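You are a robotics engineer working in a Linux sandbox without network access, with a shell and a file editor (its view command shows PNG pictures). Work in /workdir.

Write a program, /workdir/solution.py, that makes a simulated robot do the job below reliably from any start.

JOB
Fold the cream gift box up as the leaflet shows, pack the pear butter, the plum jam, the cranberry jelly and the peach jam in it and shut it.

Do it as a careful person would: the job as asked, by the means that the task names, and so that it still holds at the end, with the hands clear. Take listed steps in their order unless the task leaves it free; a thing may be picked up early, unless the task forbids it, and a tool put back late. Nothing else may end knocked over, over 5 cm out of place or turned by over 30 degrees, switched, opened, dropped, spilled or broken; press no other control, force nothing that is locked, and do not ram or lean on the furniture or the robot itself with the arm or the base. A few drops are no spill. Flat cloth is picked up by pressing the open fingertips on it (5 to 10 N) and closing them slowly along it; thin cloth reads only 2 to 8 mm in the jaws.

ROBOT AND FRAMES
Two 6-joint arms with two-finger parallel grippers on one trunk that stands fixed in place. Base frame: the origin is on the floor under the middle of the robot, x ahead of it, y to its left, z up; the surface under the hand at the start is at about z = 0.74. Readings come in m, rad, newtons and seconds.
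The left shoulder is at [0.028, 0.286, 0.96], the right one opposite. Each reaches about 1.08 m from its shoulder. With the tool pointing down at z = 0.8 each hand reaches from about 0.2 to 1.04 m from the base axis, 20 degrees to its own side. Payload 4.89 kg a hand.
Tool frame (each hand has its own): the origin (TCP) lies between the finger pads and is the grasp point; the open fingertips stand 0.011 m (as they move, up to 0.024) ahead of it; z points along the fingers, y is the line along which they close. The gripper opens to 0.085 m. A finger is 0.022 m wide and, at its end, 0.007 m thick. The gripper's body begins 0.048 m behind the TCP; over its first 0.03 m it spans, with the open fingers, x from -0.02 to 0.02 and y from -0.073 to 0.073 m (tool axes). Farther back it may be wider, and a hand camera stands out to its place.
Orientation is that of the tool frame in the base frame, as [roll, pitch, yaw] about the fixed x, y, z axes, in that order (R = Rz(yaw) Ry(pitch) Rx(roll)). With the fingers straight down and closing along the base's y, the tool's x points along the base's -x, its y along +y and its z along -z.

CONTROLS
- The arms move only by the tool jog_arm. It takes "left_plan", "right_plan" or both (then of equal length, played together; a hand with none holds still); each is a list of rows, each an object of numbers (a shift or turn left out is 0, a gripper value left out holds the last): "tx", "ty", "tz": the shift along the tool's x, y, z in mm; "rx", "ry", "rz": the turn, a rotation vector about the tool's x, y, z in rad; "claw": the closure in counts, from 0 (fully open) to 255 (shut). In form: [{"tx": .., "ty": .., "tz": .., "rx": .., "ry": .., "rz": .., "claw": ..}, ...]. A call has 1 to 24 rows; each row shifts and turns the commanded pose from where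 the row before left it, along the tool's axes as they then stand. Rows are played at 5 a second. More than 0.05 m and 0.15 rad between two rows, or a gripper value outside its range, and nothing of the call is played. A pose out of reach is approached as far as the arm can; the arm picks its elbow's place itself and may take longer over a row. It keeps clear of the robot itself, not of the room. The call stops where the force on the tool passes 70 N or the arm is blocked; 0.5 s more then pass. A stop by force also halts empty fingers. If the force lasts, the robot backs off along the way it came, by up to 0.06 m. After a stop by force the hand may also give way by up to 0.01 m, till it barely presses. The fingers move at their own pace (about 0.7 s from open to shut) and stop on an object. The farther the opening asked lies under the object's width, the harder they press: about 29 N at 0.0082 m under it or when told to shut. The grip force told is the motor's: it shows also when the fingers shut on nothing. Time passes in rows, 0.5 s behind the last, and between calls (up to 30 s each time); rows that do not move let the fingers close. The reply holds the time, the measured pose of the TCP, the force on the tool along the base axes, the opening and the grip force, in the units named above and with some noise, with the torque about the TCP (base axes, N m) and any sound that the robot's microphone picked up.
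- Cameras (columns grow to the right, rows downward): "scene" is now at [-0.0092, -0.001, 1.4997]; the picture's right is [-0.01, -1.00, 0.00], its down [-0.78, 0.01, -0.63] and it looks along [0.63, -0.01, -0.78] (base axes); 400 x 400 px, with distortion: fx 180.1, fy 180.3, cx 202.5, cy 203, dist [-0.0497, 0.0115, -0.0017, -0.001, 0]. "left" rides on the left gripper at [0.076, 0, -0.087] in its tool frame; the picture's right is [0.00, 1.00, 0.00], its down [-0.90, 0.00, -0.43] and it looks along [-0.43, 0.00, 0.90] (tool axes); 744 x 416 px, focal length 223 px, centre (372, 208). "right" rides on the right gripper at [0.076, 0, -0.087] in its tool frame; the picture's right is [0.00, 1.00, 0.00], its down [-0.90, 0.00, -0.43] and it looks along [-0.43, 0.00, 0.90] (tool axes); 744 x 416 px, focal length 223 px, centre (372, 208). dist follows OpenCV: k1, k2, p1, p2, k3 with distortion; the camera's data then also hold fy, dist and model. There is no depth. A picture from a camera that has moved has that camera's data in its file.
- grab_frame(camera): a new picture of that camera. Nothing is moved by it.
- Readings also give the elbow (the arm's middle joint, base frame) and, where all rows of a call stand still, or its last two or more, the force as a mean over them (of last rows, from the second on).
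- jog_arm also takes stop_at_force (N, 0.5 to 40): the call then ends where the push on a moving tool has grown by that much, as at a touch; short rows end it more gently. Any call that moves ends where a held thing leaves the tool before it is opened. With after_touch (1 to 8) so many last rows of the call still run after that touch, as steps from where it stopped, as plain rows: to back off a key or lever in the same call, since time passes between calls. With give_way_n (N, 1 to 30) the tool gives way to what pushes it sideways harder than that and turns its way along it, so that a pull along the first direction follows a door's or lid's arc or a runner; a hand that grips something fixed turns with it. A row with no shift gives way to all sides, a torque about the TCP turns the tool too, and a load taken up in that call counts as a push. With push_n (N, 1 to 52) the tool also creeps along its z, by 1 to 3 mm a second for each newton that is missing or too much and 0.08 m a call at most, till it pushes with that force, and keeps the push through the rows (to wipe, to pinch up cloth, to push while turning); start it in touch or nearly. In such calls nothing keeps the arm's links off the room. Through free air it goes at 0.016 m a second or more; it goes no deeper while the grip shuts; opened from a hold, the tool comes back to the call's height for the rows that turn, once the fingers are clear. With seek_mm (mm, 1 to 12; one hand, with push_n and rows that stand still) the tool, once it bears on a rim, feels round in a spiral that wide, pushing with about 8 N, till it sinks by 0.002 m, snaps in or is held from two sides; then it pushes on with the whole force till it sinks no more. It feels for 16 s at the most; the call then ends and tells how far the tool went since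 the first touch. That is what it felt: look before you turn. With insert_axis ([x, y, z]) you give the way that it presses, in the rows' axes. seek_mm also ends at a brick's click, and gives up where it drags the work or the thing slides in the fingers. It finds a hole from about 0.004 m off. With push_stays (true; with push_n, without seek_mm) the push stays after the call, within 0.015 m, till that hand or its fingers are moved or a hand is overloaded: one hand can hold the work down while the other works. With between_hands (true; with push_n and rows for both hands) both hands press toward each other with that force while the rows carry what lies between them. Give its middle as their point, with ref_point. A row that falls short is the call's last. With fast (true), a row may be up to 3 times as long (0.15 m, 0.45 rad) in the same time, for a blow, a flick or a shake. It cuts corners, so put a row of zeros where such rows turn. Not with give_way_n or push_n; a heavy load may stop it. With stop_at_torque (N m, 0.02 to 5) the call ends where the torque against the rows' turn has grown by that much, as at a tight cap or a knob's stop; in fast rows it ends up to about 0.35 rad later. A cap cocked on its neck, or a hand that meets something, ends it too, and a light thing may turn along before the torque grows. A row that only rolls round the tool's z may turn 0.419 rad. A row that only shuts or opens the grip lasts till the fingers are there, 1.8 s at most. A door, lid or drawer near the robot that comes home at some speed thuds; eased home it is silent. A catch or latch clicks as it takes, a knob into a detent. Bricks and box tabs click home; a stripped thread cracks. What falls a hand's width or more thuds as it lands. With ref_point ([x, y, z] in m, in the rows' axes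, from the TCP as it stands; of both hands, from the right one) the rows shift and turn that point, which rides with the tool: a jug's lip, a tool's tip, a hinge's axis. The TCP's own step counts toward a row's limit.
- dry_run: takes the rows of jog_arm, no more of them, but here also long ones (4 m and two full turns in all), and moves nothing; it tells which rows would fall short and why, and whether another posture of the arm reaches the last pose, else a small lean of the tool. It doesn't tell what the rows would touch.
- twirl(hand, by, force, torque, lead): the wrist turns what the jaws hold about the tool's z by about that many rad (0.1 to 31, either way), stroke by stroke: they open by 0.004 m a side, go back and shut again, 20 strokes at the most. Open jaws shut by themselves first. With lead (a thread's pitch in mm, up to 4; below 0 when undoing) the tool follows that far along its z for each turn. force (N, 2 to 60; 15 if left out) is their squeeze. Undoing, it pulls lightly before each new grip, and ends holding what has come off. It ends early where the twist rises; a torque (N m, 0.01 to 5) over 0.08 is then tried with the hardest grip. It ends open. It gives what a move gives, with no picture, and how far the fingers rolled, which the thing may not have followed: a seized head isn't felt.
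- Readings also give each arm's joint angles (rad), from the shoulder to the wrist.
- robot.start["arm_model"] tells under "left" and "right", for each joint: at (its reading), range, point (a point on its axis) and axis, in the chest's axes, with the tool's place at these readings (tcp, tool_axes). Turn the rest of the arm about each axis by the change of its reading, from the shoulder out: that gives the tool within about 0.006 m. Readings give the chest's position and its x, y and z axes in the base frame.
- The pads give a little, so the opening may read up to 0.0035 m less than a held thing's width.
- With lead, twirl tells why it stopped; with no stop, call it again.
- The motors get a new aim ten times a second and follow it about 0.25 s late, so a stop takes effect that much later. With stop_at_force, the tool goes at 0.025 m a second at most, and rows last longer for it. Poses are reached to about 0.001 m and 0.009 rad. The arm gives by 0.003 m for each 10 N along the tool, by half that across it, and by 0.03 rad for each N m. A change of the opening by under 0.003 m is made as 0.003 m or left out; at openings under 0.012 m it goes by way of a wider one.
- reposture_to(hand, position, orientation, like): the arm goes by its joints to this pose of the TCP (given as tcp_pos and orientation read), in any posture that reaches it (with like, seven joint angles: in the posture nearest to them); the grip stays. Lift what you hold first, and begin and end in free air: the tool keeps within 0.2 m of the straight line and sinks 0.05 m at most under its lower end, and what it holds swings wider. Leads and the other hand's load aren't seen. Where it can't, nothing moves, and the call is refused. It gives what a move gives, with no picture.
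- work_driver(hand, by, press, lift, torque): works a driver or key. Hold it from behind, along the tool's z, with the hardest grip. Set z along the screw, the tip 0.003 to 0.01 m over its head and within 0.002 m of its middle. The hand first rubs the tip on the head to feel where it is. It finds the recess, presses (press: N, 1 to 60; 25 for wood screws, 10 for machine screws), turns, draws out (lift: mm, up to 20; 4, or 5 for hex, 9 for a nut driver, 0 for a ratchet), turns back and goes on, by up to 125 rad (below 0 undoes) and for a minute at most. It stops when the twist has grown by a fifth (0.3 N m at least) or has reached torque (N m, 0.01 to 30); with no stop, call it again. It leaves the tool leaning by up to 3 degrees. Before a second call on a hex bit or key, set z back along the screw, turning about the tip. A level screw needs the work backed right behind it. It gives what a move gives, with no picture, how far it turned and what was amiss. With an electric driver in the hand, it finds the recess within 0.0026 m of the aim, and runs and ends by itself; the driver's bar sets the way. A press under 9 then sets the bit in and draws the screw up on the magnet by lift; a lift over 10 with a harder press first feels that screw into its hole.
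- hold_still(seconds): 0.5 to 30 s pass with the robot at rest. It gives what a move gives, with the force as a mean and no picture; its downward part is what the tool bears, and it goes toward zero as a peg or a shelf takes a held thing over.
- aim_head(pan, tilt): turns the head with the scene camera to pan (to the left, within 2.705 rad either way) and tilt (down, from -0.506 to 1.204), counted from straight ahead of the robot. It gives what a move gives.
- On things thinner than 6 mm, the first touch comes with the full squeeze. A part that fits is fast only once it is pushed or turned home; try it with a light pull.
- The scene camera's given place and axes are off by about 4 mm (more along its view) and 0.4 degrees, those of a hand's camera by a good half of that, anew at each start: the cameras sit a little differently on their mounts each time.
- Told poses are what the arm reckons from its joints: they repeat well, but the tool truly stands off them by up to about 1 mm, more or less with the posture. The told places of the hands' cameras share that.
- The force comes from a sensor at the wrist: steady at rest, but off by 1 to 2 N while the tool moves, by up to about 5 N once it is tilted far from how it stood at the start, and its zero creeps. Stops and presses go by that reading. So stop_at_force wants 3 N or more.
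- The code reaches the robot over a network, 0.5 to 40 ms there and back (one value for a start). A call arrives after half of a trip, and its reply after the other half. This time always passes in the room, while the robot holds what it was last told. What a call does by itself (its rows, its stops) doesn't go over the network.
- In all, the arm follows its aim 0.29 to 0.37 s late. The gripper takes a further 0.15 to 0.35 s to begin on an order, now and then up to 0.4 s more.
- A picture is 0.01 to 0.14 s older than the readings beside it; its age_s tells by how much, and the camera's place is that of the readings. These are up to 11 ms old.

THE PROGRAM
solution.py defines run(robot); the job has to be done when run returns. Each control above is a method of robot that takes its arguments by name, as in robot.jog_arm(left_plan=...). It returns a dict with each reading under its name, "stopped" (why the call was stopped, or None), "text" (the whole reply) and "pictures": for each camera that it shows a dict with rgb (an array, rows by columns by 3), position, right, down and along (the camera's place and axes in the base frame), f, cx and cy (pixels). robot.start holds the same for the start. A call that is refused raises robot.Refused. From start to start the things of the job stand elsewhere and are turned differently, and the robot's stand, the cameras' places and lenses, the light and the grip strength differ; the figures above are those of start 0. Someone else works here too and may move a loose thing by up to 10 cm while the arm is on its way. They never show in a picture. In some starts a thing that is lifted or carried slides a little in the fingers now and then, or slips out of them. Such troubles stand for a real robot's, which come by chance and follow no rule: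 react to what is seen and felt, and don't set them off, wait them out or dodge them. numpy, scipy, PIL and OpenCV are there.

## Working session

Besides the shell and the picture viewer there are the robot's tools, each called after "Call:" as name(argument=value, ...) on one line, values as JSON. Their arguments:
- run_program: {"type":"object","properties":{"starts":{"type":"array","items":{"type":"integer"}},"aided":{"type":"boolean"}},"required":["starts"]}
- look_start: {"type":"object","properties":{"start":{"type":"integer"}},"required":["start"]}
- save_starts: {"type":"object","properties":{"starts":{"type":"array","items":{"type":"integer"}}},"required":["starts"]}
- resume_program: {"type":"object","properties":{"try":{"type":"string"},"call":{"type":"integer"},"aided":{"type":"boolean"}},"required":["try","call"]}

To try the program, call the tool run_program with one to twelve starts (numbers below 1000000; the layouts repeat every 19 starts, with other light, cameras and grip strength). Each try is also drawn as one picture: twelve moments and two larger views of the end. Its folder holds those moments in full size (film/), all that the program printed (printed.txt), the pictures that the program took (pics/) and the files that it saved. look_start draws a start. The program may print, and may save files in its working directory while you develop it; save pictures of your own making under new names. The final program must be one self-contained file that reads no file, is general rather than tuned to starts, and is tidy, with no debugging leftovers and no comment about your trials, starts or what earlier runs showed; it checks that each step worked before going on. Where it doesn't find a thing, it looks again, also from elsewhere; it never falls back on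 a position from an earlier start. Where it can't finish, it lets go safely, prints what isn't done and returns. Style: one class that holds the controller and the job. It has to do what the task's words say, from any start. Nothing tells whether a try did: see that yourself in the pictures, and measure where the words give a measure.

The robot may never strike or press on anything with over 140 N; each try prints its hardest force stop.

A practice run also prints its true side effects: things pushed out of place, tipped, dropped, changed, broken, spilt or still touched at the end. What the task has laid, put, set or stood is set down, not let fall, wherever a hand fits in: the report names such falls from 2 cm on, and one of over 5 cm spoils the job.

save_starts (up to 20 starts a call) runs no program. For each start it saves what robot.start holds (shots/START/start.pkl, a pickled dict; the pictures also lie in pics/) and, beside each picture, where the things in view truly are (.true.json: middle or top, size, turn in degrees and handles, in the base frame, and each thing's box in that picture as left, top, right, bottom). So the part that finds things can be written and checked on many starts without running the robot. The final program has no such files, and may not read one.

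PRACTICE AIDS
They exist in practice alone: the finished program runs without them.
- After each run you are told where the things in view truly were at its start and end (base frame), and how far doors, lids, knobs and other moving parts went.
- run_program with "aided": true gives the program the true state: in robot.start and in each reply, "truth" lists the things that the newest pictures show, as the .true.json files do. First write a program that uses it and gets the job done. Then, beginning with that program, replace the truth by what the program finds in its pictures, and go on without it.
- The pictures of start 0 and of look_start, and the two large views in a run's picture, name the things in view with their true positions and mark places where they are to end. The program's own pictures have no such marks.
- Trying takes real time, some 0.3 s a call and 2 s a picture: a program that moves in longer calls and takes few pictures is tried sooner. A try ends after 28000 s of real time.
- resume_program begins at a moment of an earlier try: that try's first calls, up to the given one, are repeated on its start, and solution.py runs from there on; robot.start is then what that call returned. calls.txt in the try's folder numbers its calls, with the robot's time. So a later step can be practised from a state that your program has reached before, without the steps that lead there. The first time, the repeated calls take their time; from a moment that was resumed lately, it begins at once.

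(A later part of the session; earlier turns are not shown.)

```bash
cd /workdir && cat src/c_vision.py src/z_dev.py
```

```text
    # ------------------------------------------------------------------ cameras

    def photograph(self, side):
        return self.prepare(side, self.robot.grab_frame(camera=HAND[side])["pictures"][HAND[side]])

    def prepare(self, side, picture):
        """Adds a colour-balanced image to a picture; NaN marks where the hand's own fingers are."""
        image = picture["rgb"] * self.gain[side].astype(np.float32)
        fingers = (picture["cx"], picture["cy"]) + picture["f"] * np.array(symmetric(HALF_HAND_IN_VIEW))
        cv2.fillPoly(image, [fingers.astype(np.int32)], (np.nan,) * 3)
        return dict(picture, side=side, image=image)

    def camera(self, picture, mount=None):
        """The camera's place and axes, put right by what is known of its mount."""
        mount = self.mount[picture["side"]] if mount is None else mount
        axes = np.array([picture["right"], picture["down"], picture["along"]], float).T
        eye = 1000 * np.array(picture["position"]) + axes @ mount[:3]
        return eye, axes @ cv2.Rodrigues(np.radians(mount[3:]))[0]

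    def project(self, picture, points, mount=None):
        eye, axes = self.camera(picture, mount)
        local = (points - eye) @ axes
        depth = np.maximum(local[..., 2], 1.0)
        x, y = local[..., 0] / depth, local[..., 1] / depth
        if "dist" in picture:
            k1, k2, p1, p2, k3 = picture["dist"]
            r2 = x * x + y * y
            scale = 1 + r2 * (k1 + r2 * (k2 + r2 * k3))
            x, y = (x * scale + 2 * p1 * x * y + p2 * (r2 + 2 * x * x),
                    y * scale + 2 * p2 * x * y + p1 * (r2 + 2 * y * y))
        return np.stack([picture["cx"] - 0.5 + picture["f"] * x,
                         picture["cy"] - 0.5 + picture.get("fy", picture["f"]) * y], axis=-1)

    def seen(self, picture, points):
        """The colours in which a picture shows these points."""
        return sample(picture["image"], self.project(picture, points))

    # ------------------------------------------------------------------ seeing the card

    def match_blank(self, pictures):
        """Finds the flat blank anywhere on the table by its outline; returns how well it fits."""
        step, half = 6.0, 52
        xs, ys = np.arange(100, 1400, step), np.arange(-800, 800, step)
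        layers = []
        for picture in pictures:
            blue = self.seen(picture, plane(xs, ys, 1))[..., 2]
            dark, light = np.nanpercentile(blue, [30, 97])
            layers.append(np.clip((blue - dark) / (light - dark) * 4 - 2, -1, 1))
        light = (np.nansum(layers, axis=0) / np.maximum(np.isfinite(layers).sum(axis=0), 1)).astype(np.float32)
        best = -np.inf
        for yaw in range(-180, 180, 3):
            shape = np.zeros((2 * half + 1,) * 2, np.uint8)
            for corners in CORNERS:
                turned = corners @ about("z", yaw).as_matrix()[:2, :2].T / step + half
                cv2.fillPoly(shape, [np.round(turned[:, ::-1]).astype(np.int32)], 1)
            outside = cv2.dilate(shape, np.ones((7, 7))) - shape
            template = (shape / shape.sum() - outside / outside.sum()).astype(np.float32)
            _, score, _, (column, row) = cv2.minMaxLoc(cv2.matchTemplate(light, template, cv2.TM_CCORR))
            if score > best:
                best = score
                self.card.update(x=xs[row + half], y=ys[column + half], yaw=float(yaw))
        return best / 2

    def outline(self, picture, state):
        """The rim points at which the card stands out in a picture: numbers, pixels and normals."""
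        frames, (eye, _) = panel_frames(state), self.camera(picture)
        points, directions = placed(frames, RIM, RIM_PANEL), placed(frames, RIM_DIRECTION, RIM_PANEL)
        distance = np.linalg.norm(points - eye, axis=1)
        across = 2.5 * unit(np.cross(points - eye, directions))
        behind = [card_distance(frames, eye, unit(points + k * across - eye)) - distance for k in (-1, 1)]
        chosen = np.flatnonzero((np.minimum(*behind) > -9) & (np.maximum(*behind) > 9))
        pixels = self.project(picture, points[chosen])
        along = unit(self.project(picture, points[chosen] + directions[chosen]) - pixels + 1e-9)
        return chosen, pixels, along[:, ::-1] * (1, -1)

    @staticmethod
    def steepness(picture, pixels, normals, reach):
        """How fast the colour changes along each normal, out to so many pixels either way."""
        offsets = np.arange(-reach - 1, reach + 1.1, 0.5)
        line = pixels[:, None] + offsets[:, None] * normals[:, None]
        along = (normals[:, ::-1] * (1, -1))[:, None]
        colour = sum(sample(picture["image"], line + k * along) for k in (-1.5, 0, 1.5)) / 3
        shade = np.sqrt(colour + 10)
        change = shade[:, 4:] - shade[:, :-4]
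        return offsets[2:-2], np.hypot(change.mean(axis=2), 2 * (change[..., 0] - change[..., 1]))

    def edge_marks(self, pictures, state):
        """For each point of the card's outline, from 0 to 1, how clearly the pictures show an edge there."""
        marks = []
        for picture in pictures:
            _, pixels, normals = self.outline(picture, state)
            offsets, steep = self.steepness(picture, pixels, normals, 5)
            steep = steep[np.isfinite(steep).all(axis=1)]
            near = (steep * np.exp(-(offsets / 3) ** 2)).max(axis=1)
            marks.append(np.minimum(near / (steep.max(axis=1) + 0.3), 0.8) / 0.8)
        return np.concatenate(marks)

    def edge_points(self, picture, reach):
        """Pairs points of the card's outline with the nearest clear edge in a picture."""
        chosen, pixels, normals = self.outline(picture, self.card)
        offsets, steep = self.steepness(picture, pixels, normals, reach)
        steep = cv2.GaussianBlur(steep, (5, 1), 1.0)
        rows = np.arange(len(chosen))
        peak = np.nan_to_num(steep * np.exp(-0.5 * (offsets / reach) ** 2))[:, 1:-1].argmax(axis=1) + 1
        before, top, after = (steep[rows, peak + k] for k in (-1, 0, 1))
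        shift = offsets[peak] + np.clip(0.25 * (after - before) / (2 * top - before - after + 1e-6), -0.5, 0.5)
        clear = np.isfinite(steep).all(axis=1) & (top > 0.5)
        return chosen[clear], (pixels + shift[:, None] * normals)[clear], normals[clear]

    def fit_card(self, pictures, creases=(), reaches=(9, 5, 3), calibrate=False):
        """Fits the card's place, these creases and, if asked, the mounts; returns the share borne out."""
        names = ["x", "y", "yaw", *creases]
        for reach in reaches:
            matches = [(picture, *self.edge_points(picture, reach)) for picture in pictures]
            start = np.array([self.card[name] for name in names])

            def unpack(values):
                state = dict(self.card, **dict(zip(names, start + values[:len(names)])))
                mounts = dict(zip(SIDES, values[len(names):].reshape(2, 6))) if calibrate else self.mount
                return state, mounts

            def misfit(values):
                state, mounts = unpack(values)
                frames = panel_frames(state)
                errors = [0.1 * values[:len(names)]]
                for picture, chosen, pixels, normals in matches:
                    points = placed(frames, RIM[chosen], RIM_PANEL[chosen])
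                    offset = self.project(picture, points, mounts[picture["side"]]) - pixels
                    errors.append((offset * normals).sum(axis=1))
                if calibrate:
                    errors += [np.tile(mounts[side] / MOUNT_SPREAD / 2, 8) for side in SIDES]
                return np.concatenate(errors)

            guess = np.concatenate([np.zeros(len(names))] + [self.mount[side] for side in SIDES if calibrate])
            result = least_squares(misfit, guess, loss="cauchy", f_scale=reach / 4, max_nfev=12)
            self.card, self.mount = unpack(result.x)
        marks = self.edge_marks(pictures, self.card)
        return marks.sum() / (len(marks) + 3)

    def scan_crease(self, pictures, crease, low):
        """Sets a crease to the angle, from this one up to square, that the pictures bear out best."""
        def evidence(angle):
            return np.sum(self.edge_marks(pictures, dict(self.card, **{crease: angle})) - 0.75)

        self.card[crease] = max(np.arange(92, low, -1.0 if crease in ("back", "lid") else -3.0), key=evidence)

    def read_card(self, pictures, creases=()):
        """Measures the card's place and these creases; returns how well the pictures bear that out."""
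        raised = [wall for wall in ("back", "front") if self.card[wall] > 60 and wall not in creases]
        for crease in (*raised, *creases):
            self.scan_crease(pictures, crease, 74 if crease in raised else -15)
        return self.fit_card(pictures, [*raised, *creases])

    def search_card(self, pictures):
        """Tries places round the card's last one and keeps that where its outline lies on the most edges."""
        shifts = plane(np.arange(-125, 126, 5), np.arange(-125, 126, 5), -TABLE_Z).reshape(-1, 1, 3)
        edges = []
        for picture in pictures:
            shade = cv2.GaussianBlur(np.sqrt(picture["image"] + 10), (5, 5), 1.0)
            rise = np.hypot(*np.gradient(shade, axis=(0, 1))).mean(axis=2)
            edges.append(cv2.GaussianBlur(np.clip(np.nan_to_num(rise) - 0.1, 0, 0.25), (0, 0), 2.0))
        best, last = -np.inf, dict(self.card)
        for yaw in last["yaw"] + np.arange(-36, 37, 3):
            state, scores = dict(last, yaw=yaw), 0
            for picture, edge in zip(pictures, edges):
                chosen = self.outline(picture, state)[0][::2]
                points = placed(panel_frames(state), RIM[chosen], RIM_PANEL[chosen]) + shifts
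                scores += np.nan_to_num(sample(edge, self.project(picture, points))).mean(axis=1)
            if scores.max() > best:
                best, (dx, dy, _) = scores.max(), shifts[scores.argmax(), 0]
                self.card.update(x=last["x"] + dx, y=last["y"] + dy, yaw=yaw)

    def balance(self, pictures):
        """Sets one camera's gains so that the flat blank shows in its known colour."""
        inner = placed(panel_frames(self.card), RIM * (0.6, 0.3, 1, 1), 0 * RIM_PANEL)[None]
        colours = np.vstack([self.seen(picture, inner)[0] for picture in pictures])
        if np.isfinite(colours).any():
            self.gain[pictures[0]["side"]] *= CARD_COLOUR / np.nanmedian(colours, axis=0)

    # ------------------------------------------------------------------ seeing the table and the jars

    def woodiness(self, picture, points):
        colour = self.seen(picture, points) + 5
        return np.log(colour[..., 0] / colour[..., 1])

    def find_edge(self, pictures):
        """The table's near edge: its x straight ahead and its slant; None if it isn't seen."""
        xs, ys = np.arange(400, 750, 1.0), np.arange(-450, 451, 10.0)
        rises = []
        for picture in pictures:
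            wood = cv2.GaussianBlur(self.woodiness(picture, plane(xs, ys, 0)), (1, 5), 1.5)
            rises.append(np.clip(np.nan_to_num(np.roll(wood, -2, axis=0) - np.roll(wood, 2, axis=0)), -0.3, 0.3))
        rise, best = np.mean(rises, axis=0), (0.02, None)
        for slant in np.arange(-12, 12.1, 0.25):
            rows = np.arange(10, len(xs) - 10)[:, None] - np.round(ys * np.tan(np.radians(slant))).astype(int)
            scores = rise[np.clip(rows, 5, len(xs) - 6), np.arange(len(ys))].mean(axis=1)
            if scores.max() > best[0]:
                best = scores.max(), (xs[10 + scores.argmax()], slant)
        return best[1]

    def jar_evidence(self, picture, xs, ys):
        """For a grid of places: how much a jar seems to stand there, and its lid's colour.

        A jar has an even lid with a rim, a darker body under it and two flanks that stand out.
        """
        step, tops = xs[1] - xs[0], plane(xs, ys, JAR_HEIGHT)
        eye, _ = self.camera(picture)
        toward = np.degrees(np.arctan2(eye[1] - tops[..., 1], eye[0] - tops[..., 0]))
        shades = dict(picture, image=np.log(cv2.GaussianBlur(picture["image"], (3, 3), 0.7) + 12))
        middle = self.seen(shades, tops)

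        def ring(radius):
            shifts = [radius / step * heading(angle) for angle in range(0, 360, 24)]
            return np.array([cv2.warpAffine(middle, np.float32([[1, 0, dy], [0, 1, dx]]), middle.shape[1::-1],
                                            borderValue=(np.nan,) * 3) for dx, dy in shifts])

        def body(turn, radius, depth):
            return self.seen(shades, tops + np.dstack([*radius * heading(toward + turn), 0 * toward - depth]))

        inner, outer = JAR_RADIUS - step - 1, JAR_RADIUS + step + 0.5
        inside = ring(inner)
        lid = (inside.mean(axis=0) + middle) / 2
        uneven = np.abs(inside - lid).mean(axis=(0, 3))
        rim = np.minimum(np.abs(inside - ring(outer)).mean(axis=3), 0.3).mean(axis=0)
        darker = np.mean([np.clip((lid - body(turn, JAR_RADIUS + 2, 4)).mean(axis=2), -0.1, 0.4)
                          for turn in (-55, -28, 0, 28, 55)], axis=0)
        flanks = [np.mean([np.abs(body(turn, inner, depth) - body(turn, outer, depth)) for depth in (10, 20, 30)],
                          axis=(0, 3)) for turn in (-88, 88)]
        return (rim + 0.7 * darker - 1.2 * uneven) * np.minimum(np.minimum(*flanks) / 0.22, 1), np.exp(lid) - 12

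    @staticmethod
    def lid_likeness(colour):
        """How much a colour is like that of each jar's lid: brown, purple, red and orange."""
        red, green, blue = np.moveaxis(np.maximum(np.nan_to_num(colour), 1), -1, 0)
        yellowish = green - blue > 0.22 * (red - blue)
        warm = (red > 1.08 * green) & (red > blue) & yellowish
        return np.array([warm * np.clip((130 - red + blue) / 40, 0, 1),
                         (blue > 1.12 * green) & (blue > 0.85 * red),
                         (red > 1.25 * green) & (red > 1.25 * blue) & ~yellowish,
                         warm * np.clip((red - blue - 50) / 50, 0, 1)])

    def jar_maps(self, pictures, xs, ys):
        """For each jar and each place of a grid, how surely the pictures show it standing there.

        Of several pictures the most telling one is left out, so that two must agree. Glare can wash
        a lid out, so its colour does not count where that jar was last seen.
        """
        places, layers = plane(xs, ys, 0)[..., :2], []
        familiar = [np.linalg.norm(places - self.jars.get(name, np.inf), axis=2) < 12 for name in JARS]
        for picture in pictures:
            score, colour = self.jar_evidence(picture, xs, ys)
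            layers.append(score * np.maximum(self.lid_likeness(colour), familiar))
        total = np.nansum(layers, axis=0) - np.nan_to_num(layers).max(axis=0) * (len(pictures) > 1)
        return dict(zip(JARS, total / np.maximum(np.isfinite(layers).sum(axis=0) - 1, 1)))

    def find_jars(self, pictures, names, xs, ys):
        """Finds these jars on a grid of places, the brown one last; returns whether all were seen."""
        places, maps = plane(xs, ys, 0)[..., :2], self.jar_maps(pictures, xs, ys)
        known = {name: place for name, place in self.jars.items() if name not in names}
        for name in reversed(names):
            scores = maps[name] * (places[..., 0] > self.edge[0] + 5)
            for place in known.values():
                scores = scores * (np.linalg.norm(places - place, axis=2) > 33)
            if scores.max() < 0.1:
                return False
            known[name] = places.reshape(-1, 2)[scores.argmax()]
        self.jars = known
        return True

    def find_jars_on_table(self, pictures, names):
        return self.find_jars(pictures, names, np.arange(self.edge[0] - 20, 1080, 3.0), np.arange(-660, 660, 3.0))

    def find_jar_in_box(self, pictures, name):
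        """Looks in the box for a patch of a lid's size in this jar's colour; returns whether it is there."""
        inside = plane(np.arange(-88, 89, 2.0), np.arange(-52, 53, 2.0), JAR_HEIGHT - TABLE_Z)
        floor = panel_frames(self.card)[0]
        points, shares = inside @ floor[:3, :3].T + floor[:3, 3], []
        for picture in pictures:
            colour = np.nan_to_num(self.seen(picture, points))
            like = self.lid_likeness(colour)[list(JARS).index(name)] * (colour.max(axis=2) > 1.2 * colour[..., 1])
            shares.append(cv2.GaussianBlur(like, (0, 0), 4.5, borderType=cv2.BORDER_CONSTANT))
        share = np.mean(shares, axis=0)
        for other in self.packed:
            share *= np.linalg.norm(points[..., :2] - self.jars[other], axis=2) > 33
        if share.max() > 0.45:
            self.jars[name] = points.reshape(-1, 3)[share.argmax(), :2]
        return share.max() > 0.45

    def centre_jar(self, picture, name):
        """Finds a jar in a close picture, near where it was, and fits its outline; returns whether it is there."""
        if not self.find_jars([picture], [name], *(np.arange(-150, 150, 2.5) + at for at in self.jars[name])):
            return False
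        places = plane(*(np.arange(-18, 18.1) + at for at in self.jars[name]), 0).reshape(-1, 1, 3)
        toward = np.degrees(np.arctan2(*(self.camera(picture)[0][:2] - self.jars[name])[::-1]))
        turns, heights, up = JAR_OUTLINE.T
        offsets = np.column_stack([*JAR_RADIUS * heading(toward + turns), heights])
        directions = np.column_stack([*(1 - up) * heading(toward + turns + 90), up])
        middle = places.mean(axis=0) + offsets
        normals = unit(self.project(picture, middle + directions) - self.project(picture, middle))[:, ::-1] * (1, -1)
        shades = cv2.GaussianBlur(np.sqrt(picture["image"] + 10), (5, 5), 0.8)
        pixels = self.project(picture, places + offsets)
        change = np.linalg.norm(sample(shades, pixels + normals) - sample(shades, pixels - normals), axis=2)
        self.jars[name] = places[np.tanh(np.nan_to_num(change) / 1.5).sum(axis=1).argmax(), 0, :2]
        return True


# ======================================================================= DEV ONLY
import pickle, time, warnings, os
np.set_printoptions(precision=1, suppress=True, linewidth=220)
NAMES = {'front wall': 'front', 'back wall': 'back', 'tuck flap': 'tuck', 'left lid wing': 'left wing', 'right lid wing': 'right wing'}
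def abbr(n): return {'front': 'F', 'back': 'B', 'lid': 'L', 'tuck': 'T'}.get(n) or ''.join(w[0] for w in n.split())
LOG = open('dev.txt', 'w')
def say(*a): print(*a, file=LOG, flush=True)
class Spy:
    def __init__(s, robot):
        s.r = robot; s.start = robot.start; s.Refused = robot.Refused; s.T = {}; s.n = OPT.get('n', 0); s.t = 0; s.eat(robot.start); s.n -= 1
    def eat(s, r):
        s.n += 1; s.t = r.get('t', s.t)
        t = r.get('truth', [])
        for x in (t['things'] if isinstance(t, dict) else t):
            n = x['name'].replace('cream gift box ', ''); s.T[NAMES.get(n, n)] = x
        for l in r.get('text', '').split('\n'):
            if l.startswith(('heard',)) or 'reach' in l: say(f'  [{s.n}]', l[:150])
        if r.get('stopped') and 'as was asked' not in r['stopped']: say(f'  [{s.n}] STOP', r['stopped'][:80])
        return r
    def __getattr__(s, k):
        f = getattr(s.r, k); return lambda **kw: s.eat(f(**kw))
class Dev(GiftBoxJob):
    last = {}
    def true(s):
        T = s.robot.T; b = T.get('cream gift box')
        if not b: return None
        st = dict(s.card, x=b['centre'][0] * 1000, y=b['centre'][1] * 1000, yaw=b['yaw'])
        st.update({n: T[n]['now'] for n in PANELS if n in T and 'now' in T[n]}); return st
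    def log(s, tag):
        t = s.true(); o = f'[{s.robot.n}] {s.robot.t:.0f}s {tag}'
        if t:
            ch = {n: round(t[n]) for n in PANELS if n != 'floor'}
            o += ' | ' + ' '.join(f'{abbr(n)}={v}' for n, v in ch.items() if abs(v - s.last.get(n, 0)) > 1.5); s.last = {n: v if abs(v - s.last.get(n, 0)) > 1.5 else s.last.get(n, 0) for n, v in ch.items()}
            o += f" | box {s.in_box((t['x'], t['y']))} {t['yaw'] - s.card['yaw']:.1f}"
            if s.robot.T['cream gift box'].get('tilt'): o += f" tilt {s.robot.T['cream gift box']['tilt']}"
        say(o)
    def move(s, paths, **kw):
        try: return super().move(paths, **kw)
        finally:
            s.log('    ' + ' '.join(f"{HAND[k][0]}{np.r_[s.in_box(tip(s.measured(k)[0], s.measured(k)[1], None, -24)[0]), tip(s.measured(k)[0], s.measured(k)[1], None, -24)[0][2] - TABLE_Z]} F{s.force(k)} g{s.gap(k):.1f} e{np.linalg.norm(s.measured(k)[0] - s.aim[k][0]):.1f}/{1000 * (s.measured(k)[1] * s.aim[k][1].inv()).magnitude():.0f}" for k in paths))
    def correct_aims(s, sides):
        old = dict(s.aim); super().correct_aims(sides)
        for k in sides:
            d = s.aim[k][0] - old[k][0]; a = (s.aim[k][1] * old[k][1].inv()).magnitude()
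            if np.abs(d).max() > 0 or a > 1e-6: say(f'  [{s.robot.n}] RESYNC {HAND[k]} {d} {a:.3f}')
    def dump(s, tag, **kw):
        if not OPT.get('dump', 1): return
        kw['pictures'] = [{k: v for k, v in p.items() if k != 'image'} for p in kw.get('pictures', [])]
        pickle.dump(dict(kw, true=s.true(), T=s.robot.T, mount=s.mount, gain=s.gain, edge=s.edge, jars=dict(s.jars), packed=list(s.packed), clicks=s.clicks), open(f'{s.robot.n:03d}_{tag}.pkl', 'wb'))
    def read_card(s, pictures, creases=()):
        before = dict(s.card); r = super().read_card(pictures, creases); t = s.true()
        s.dump('look', pictures=pictures, before=before, expected=creases, after=dict(s.card))
        s.log(f"LOOK {r:.2f} at {s.card['x']:.0f} {s.card['y']:.0f} {s.card['yaw']:.1f} moved {np.hypot(s.card['x'] - before['x'], s.card['y'] - before['y']):.1f} " + ' '.join(f'{abbr(n)}={s.card[n]:.0f}' + (f'({t[n]:.0f})' if t else '') for n in dict.fromkeys([*creases, 'back', 'front'])))
        return r
    def jerr(s, n):
        t = s.robot.T.get(n); return f"{n[:4]} {s.jars[n].round()}" + (f" e{s.jars[n] - np.array(t['centre'][:2]) * 1000}" + (f" TILT{t['tilt']}" if t.get('tilt') else '') if t else '')
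    def find_jars(s, pictures, names, xs, ys):
        before = dict(s.jars); r = super().find_jars(pictures, names, xs, ys)
        if xs[1] - xs[0] > 1.5 or not r: s.dump('jars', pictures=pictures, after=dict(s.card), before=before, names=names, xs=xs, ys=ys)
        if xs[1] - xs[0] != 2.5 or not r: s.log(f'JARS {r} ' + ' '.join(s.jerr(n) for n in names if n in s.jars) + f' score {[round(float(m.max()), 2) for n, m in s.jar_maps(pictures, xs, ys).items() if n in names] if len(xs) < 100 else ""}')
        return r
    def find_jar_in_box(s, pictures, name):
        r = super().find_jar_in_box(pictures, name); s.log(f'INBOX {r} {s.jerr(name)} uv {s.in_box(s.jars[name])}'); return r
    def match_blank(s, pictures):
        r = super().match_blank(pictures); say(f"  [{s.robot.n}] match {r:.2f} {s.card['x']:.0f} {s.card['y']:.0f} {s.card['yaw']:.0f} edge {s.edge}"); return r
    def attempt(s, action):
        f = getattr(action, 'func', action); tag = f"{f.__name__} {getattr(action, 'args', '')}"; n = s.robot.n
        if f.__name__ != 'folded' and '_is_' not in f.__name__: pickle.dump({k: v for k, v in vars(s).items() if k not in ('robot', 'reading', 'aim')}, open(f'state_{n:03d}.pkl', 'wb'))
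        def logged():
            try: return action()
            except Exception as e: say(f'[{s.robot.n}] TROUBLE {e!r}'); raise
        r = super().attempt(logged); s.log(f'STEP from {n}: {tag} -> {r}')
        if r is not None and not r and 'work_place' not in tag and 'blank_is' not in tag: print(f'[{s.robot.n}] check failed: {tag}')
        return r
def run(robot):
    job = Dev(Spy(robot))
    if 'state' in OPT:
        vars(job).update(pickle.loads(OPT['state'])); steps = list(job.plan()); k = [s[0] for s in steps].index(OPT['step'])
        job.plan = lambda: steps[k:k + OPT.get('count', 99)]
    if 'main' in OPT: OPT['main'](job)
    else: job.run()
```

```bash
cd /workdir; cat brief.sh stat.sh; ls runs/043_start27 | head -50
```

```text
#!/bin/bash
# short log of a run folder
grep -vE "^\[[0-9]+\] [0-9]+s     |match|STEP.*-> None|STEP.*-> True" /workdir/runs/$1/dev.txt | cut -c1-${2:-150}
#!/bin/bash
# one line per try of a run number
cd /workdir/runs; for r in $1_*; do f=$r/dev.txt; echo "$r resync $(grep -c RESYNC $f) stops $(grep -c STOP $f) trouble $(grep -c TROUBLE $f) clicks $(grep -c 'heard: click' $f) other $(grep heard $f | grep -vc click) look $(grep LOOK $f | awk '{print $4}' | sort | head -1) fail $(grep -c 'check failed' $r/printed.txt) $(grep INBOX $f | grep -o 'TILT[0-9]*\|uv \[[^]]*\]' | tr -d 'uv.' | tr -s ' ' | tr -d '\n') $(grep LOOK $f | tail -1 | grep -o 'L=.*B=')"; done
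006_jars.pkl
009_jars.pkl
024_jars.pkl
043_look.pkl
060_look.pkl
091_look.pkl
110_look.pkl
132_look.pkl
149_look.pkl
196_look.pkl
213_look.pkl
231_look.pkl
271_look.pkl
289_look.pkl
307_look.pkl
325_look.pkl
343_look.pkl
calls.txt
dev.txt
film
film.png
pics
printed.txt
solution.py
state_000.pkl
state_006.pkl
state_024.pkl
state_043.pkl
state_060.pkl
state_092.pkl
state_111.pkl
state_133.pkl
state_150.pkl
state_197.pkl
state_214.pkl
state_232.pkl
state_272.pkl
state_290.pkl
state_308.pkl
state_326.pkl
```

```bash
cd /workdir && awk -F'[][]' '$2>=231 && $2<=292' runs/043_start27/dev.txt | cut -c1-200; echo ======; grep -n "lock_side (-1" runs/043_start28/dev.txt
```

```text
[231] 527s LOOK 0.93 at 581 3 -90.6 moved 0.5 lwt=55(53) B=91(90) F=89(88) |  | box [-0.5  0.1] -0.4
[232] 531s     l[-231.   -46.2  176.1] F[1.4 0.6 0.6] g0.0 e1.0/4 r[230.2 -45.2 176.9] F[ 0.3 -0.2 -0.7] g0.0 e0.7/8 |  | box [-0.5  0.1] -0.4
[232] 531s STEP from 227: folded ({'left wall top': 35},) -> True |  | box [-0.5  0.1] -0.4
[233] 533s     r[ 93.5 -18.3  25.4] F[ 0.7  0.  -0.7] g32.1 e0.6/2 |  | box [-0.5  0.1] -0.4
[234] 536s     r[ 93.7 -18.3  25.2] F[ 0.5 -0.1 -0.4] g6.5 e0.8/2 |  | box [0.5 0.1] 0.6
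[235] 539s     l[-234.9  -59.6  -22.5] F[-0.   3.   0.7] g0.0 e1.6/4 |  | box [0.5 0.1] 0.6
[237] 546s     l[-101.5   -7.8   49.2] F[-1.5  1.3  0. ] g0.0 e1.7/9 | lfe=89 low=87 lwt=50 | box [0.5 1.1] -0.4
[238] 548s     l[-194.7  -17.6   53.6] F[-0.8  1.3  0. ] g0.0 e1.6/6 | low=46 | box [0.5 0.1] -0.4
[239] 549s     l[-184.2  -17.6   64.1] F[-1.2  1.6  0. ] g56.7 e1.2/7 |  | box [0.5 0.1] -0.4
[240] 551s     l[-159.7  -17.2   64. ] F[-0.7  1.3  0.5] g56.7 e1.7/7 | lfe=87 | box [0.5 0.1] -0.4
[241] 553s     l[-123.5  -17.7   68.9] F[-0.7  1.9  0. ] g56.7 e1.2/7 | low=57 lwt=58 | box [0.5 0.1] -0.4
[242] 556s     l[-85.8 -17.   55.5] F[-1.5  1.9  1.2] g65.1 e1.8/11 | low=72 lwt=68 liw=3 | box [0.5 0.1] -0.4
[243] 558s     l[-75.1 -17.4  48.7] F[-1.   1.3  0.9] g59.9 e1.8/6 | lfe=89 low=87 lwt=73 | box [0.5 0.1] -0.4
[244] 560s     l[-73.4 -17.8  44. ] F[-1.   1.   0.8] g53.2 e1.3/7 | lbe=90 low=90 lwt=84 liw=5 | box [0.5 0.1] -0.4
[245] 562s     l[-76.  -17.2  39.7] F[-0.8  1.1  1.3] g46.4 e2.1/4 | lwt=96 liw=7 | box [-0.5  0.1] 0.6
  [246] RESYNC left [0.7 2.2 0.3] 0.000
[246] 563s     l[-78.6 -17.2  35.2] F[-1.7  1.4  2.6] g36.7 e0.0/6 | lwt=104 liw=18 | box [0.5 0.1] -0.4
[247] 565s     l[-76.9 -17.5  26.9] F[-3.8  1.2  4.4] g37.5 e1.1/13 | liw=29 | box [0.5 0.1] -0.4
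  [248] STOP stopped in row 4 (left hand): the held thing left the tool; the commanded pose i
[249] 568s     r[ 93.8 -18.1  25.2] F[ 2.1 -0.5  1.4] g6.5 e0.8/6 | liw=46 | box [0.5 0.1] 0.6
[250] 569s     l[-80.9 -18.1  14.9] F[-1.5  0.5  0.6] g31.3 e1.3/4 |  | box [0.5 0.1] 0.6
[251] 571s     l[-85.6 -17.1  13.8] F[ 0.4 -0.1  4.2] g20.8 e2.6/6 | liw=59 | box [0.5 1.1] -0.4
[252] 573s     l[-90.8 -17.7  12.7] F[-1.9 -0.1  2.2] g10.8 e0.9/3 | lwt=74 liw=104 | box [0.5 0.1] -0.4
[253] 574s     l[-93.2 -17.7  12.6] F[1.6 0.2 3. ] g7.6 e1.1/4 |  | box [0.5 0.1] -0.4
[254] 581s     l[-93.4 -17.8  12.6] F[1.8 0.6 3.2] g7.6 e1.1/4 |  | box [0.5 0.1] -0.4
[255] 583s     l[-93.3 -17.8  12.6] F[1.1 0.  0.9] g28.4 e1.1/3 | liw=106 | box [-0.5  0.1] -0.4
[256] 584s     l[-93.2 -17.5 107.1] F[ 1.4 -0.1  0.7] g28.4 e0.7/4 |  | box [-0.5  0.1] -0.4
[257] 586s     l[-91.4   0.2  70. ] F[1.2 0.4 0.6] g0.0 e0.4/4 |  | box [-0.5  0.1] -0.4
[258] 588s     l[-91.4   0.1  64.4] F[-0.1 -2.1 10.3] g0.0 e4.4/3 |  | box [-0.5  0.1] -0.4
[259] 589s     l[-91.4  -0.1 110.3] F[0.8 0.2 0.6] g0.0 e0.5/4 |  | box [-0.5  0.1] -0.4
[260] 591s     l[-91.9 -29.6  70.7] F[1.5 0.2 0.8] g0.0 e1.2/4 |  | box [-0.5  0.1] -0.4
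[261] 593s     l[-91.7 -29.9  64.2] F[ 0.1 -2.   9.9] g0.0 e4.3/3 |  | box [-0.5  0.1] -0.4
[262] 594s     l[-91.8 -29.9 110.3] F[1.5 0.2 0.4] g0.0 e0.8/4 |  | box [-0.5  0.1] -0.4
[263] 596s     l[-91.9  19.9  70. ] F[ 1.7 -0.5  0.8] g0.0 e0.9/3 |  | box [-0.5  0.1] -0.4
[264] 598s     l[-91.6  20.1  64.2] F[ 0.2 -2.3  9.9] g0.0 e4.2/5 |  | box [-0.5  0.1] -0.4
[265] 599s     l[-91.9  19.7 110. ] F[ 1.7 -0.5  0.3] g0.0 e1.0/4 | L=-5 | box [-0.5  0.1] -0.4
[266] 601s     r[ 93.4 -18.2  25.1] F[ 0.5 -0.3 -0.6] g27.5 e0.4/4 |  | box [-0.5  1.1] -0.4 tilt 2
[267] 602s     r[ 93.6 -17.8 104.7] F[ 0.7 -0.6 -1.1] g27.5 e0.6/4 | L=-2 | box [-0.5  1.1] -0.4 tilt 2
[267] 602s STEP from 232: lock_side (-1,) -> None |  | box [-0.5  1.1] -0.4 tilt 2
[268] 604s     l[-230.8  -45.9  176.7] F[1.9 0.5 0.7] g0.0 e0.8/2 r[230.2 -45.5 175.8] F[ 0.8 -0.3 -0.7] g27.5 e0.6/8 |  | box [-0.5  1.1] -0.4
[269] 607s     l[-128.5   10.2  286.7] F[1.3 0.2 0.4] g85.3 e0.8/4 r[127.9   9.2 285.5] F[ 0.1 -0.5 -1.3] g85.3 e1.0/3 |  | box [-0.5  1.1] -0.4
[271] 607s LOOK 0.92 at 582 2 -91.3 moved 1.5 low=89(90) B=89(90) F=89(88) |  | box [-0.5 -0.5] 0.3
[272] 612s     l[-230.9  -45.2  176.4] F[2.1 0.5 0.7] g0.0 e1.0/6 r[230.4 -45.5 176. ] F[0.7 0.1 0. ] g0.0 e0.7/6 |  | box [-0.5 -0.5] 0.3
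[272] 612s STEP from 267: side_is_locked (-1,) -> False |  | box [-0.5 -0.5] 0.3
[273] 613s     r[ 93.2 -17.2  24.5] F[ 0.5  0.  -0.5] g32.1 e0.9/4 | B=89 | box [-0.5 -0.5] 0.3
[274] 616s     r[ 93.5 -17.9  24.5] F[ 0.6 -0.6  0.1] g6.5 e0.7/4 |  | box [-0.5 -0.5] 0.3
[275] 618s     l[-92.    0.4  69.9] F[ 1.2 -0.3  0.3] g0.0 e1.0/4 |  | box [0.5 0.5] 0.3
[276] 620s     l[-92.1   0.5  64.3] F[ 0.5 -1.9 10. ] g0.0 e4.4/4 |  | box [0.5 0.5] 0.3
[277] 622s     l[-91.7   0.5 110.3] F[ 1.  -0.2  0.8] g0.0 e0.8/4 |  | box [0.5 0.5] 0.3
[278] 623s     l[-92.  -29.9  70.1] F[1.4 0.1 0.8] g0.0 e0.9/4 |  | box [-0.5  0.5] 0.3
[279] 625s     l[-92.  -29.8  64.1] F[ 0.1 -2.  10.3] g0.0 e4.2/4 | liw=104 | box [0.5 0.5] 0.3
[280] 626s     l[-92.2 -29.2 109.7] F[ 1.2 -0.3  0.1] g0.0 e1.4/4 |  | box [0.5 0.5] 0.3
[281] 628s     l[-91.9  20.3  70.1] F[ 1.6 -0.7  0.9] g0.0 e0.9/4 |  | box [0.5 0.5] 0.3
[282] 630s     l[-91.6  20.4  64.2] F[ 0.3 -2.5  9.9] g0.0 e4.2/5 |  | box [0.5 0.5] -0.7
[283] 631s     l[-91.8  20.2 109.8] F[1.  0.1 0.4] g0.0 e0.8/4 | L=-5 | box [0.5 0.5] -0.7
[284] 633s     r[ 93.7 -17.9  24.6] F[ 0.3 -0.5 -0.8] g27.5 e0.8/3 |  | box [-0.6  1.5] -0.7 tilt 1
[285] 634s     r[ 93.8 -17.9 104.7] F[ 0.2 -0.9 -0.8] g27.5 e0.9/5 | L=-2 | box [-0.6  1.5] -0.7 tilt 1
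[285] 634s STEP from 272: lock_side (-1,) -> None |  | box [-0.6  1.5] -0.7 tilt 1
[286] 636s     l[-230.9  -45.9  176.8] F[1.6 0.7 0.7] g0.0 e0.9/5 r[230.4 -46.4 176.3] F[ 0.5 -0.1 -1.2] g27.5 e0.6/4 |  | box [-0.6  1.5] -0.7
[287] 640s     l[-128.6   10.2  286.3] F[1.1 0.3 0.4] g85.3 e0.7/6 r[127.7   9.5 285.3] F[ 0.2 -0.5 -1. ] g85.3 e1.0/6 |  | box [-0.6  1.5] -0.7
[289] 640s LOOK 0.91 at 585 2 -92.4 moved 2.3 low=89(90) B=89(89) F=89(88) |  | box [-0.5 -0.8] 0.4
[290] 644s     l[-230.8  -45.3  176.2] F[2.4 0.8 0.6] g0.0 e1.0/2 r[229.9 -45.9 176.2] F[ 0.4  0.  -0.4] g0.0 e0.3/6 |  | box [-0.5 -0.8] 0.4
[290] 644s STEP from 285: side_is_locked (-1,) -> False |  | box [-0.5 -0.8] 0.4
[291] 646s     r[ 93.4 -18.   24.3] F[ 0.3 -0.8 -0.8] g32.1 e0.8/5 |  | box [-0.5 -0.8] 0.4
[292] 648s     r[ 93.4 -18.   24.2] F[ 0.1 -0.8 -0.9] g6.5 e0.9/5 |  | box [-0.5 -0.8] 0.4
======
275:[268] 583s STEP from 239: lock_side (-1,) -> None |  | box [-1.   1.9] 0.2
```

```bash
cd /workdir && ls runs/043_start27/pics | tail -30; cat runs/043_start27/printed.txt
```

```text
232_right.json
232_right.png
250_left.json
250_left.png
251_right.json
251_right.png
269_left.json
269_left.png
270_right.json
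270_right.png
312_left.json
312_left.png
313_right.json
313_right.png
331_left.json
331_left.png
332_right.json
332_right.png
350_left.json
350_left.png
351_right.json
351_right.png
368_left.json
368_left.png
369_right.json
369_right.png
387_left.json
387_left.png
388_right.json
388_right.png
[272] check failed: side_is_locked (-1,)
[290] check failed: side_is_locked (-1,)
[308] check failed: side_is_locked (-1,)
[326] check failed: side_is_locked (-1,)
[344] check failed: side_is_locked (-1,)
Not done: lock the left wall; slide the box back from the edge; pack the pear butter; pack the plum jam; pack the cranberry jelly; pack the peach jam; fold the tuck flap; shut the lid.
```

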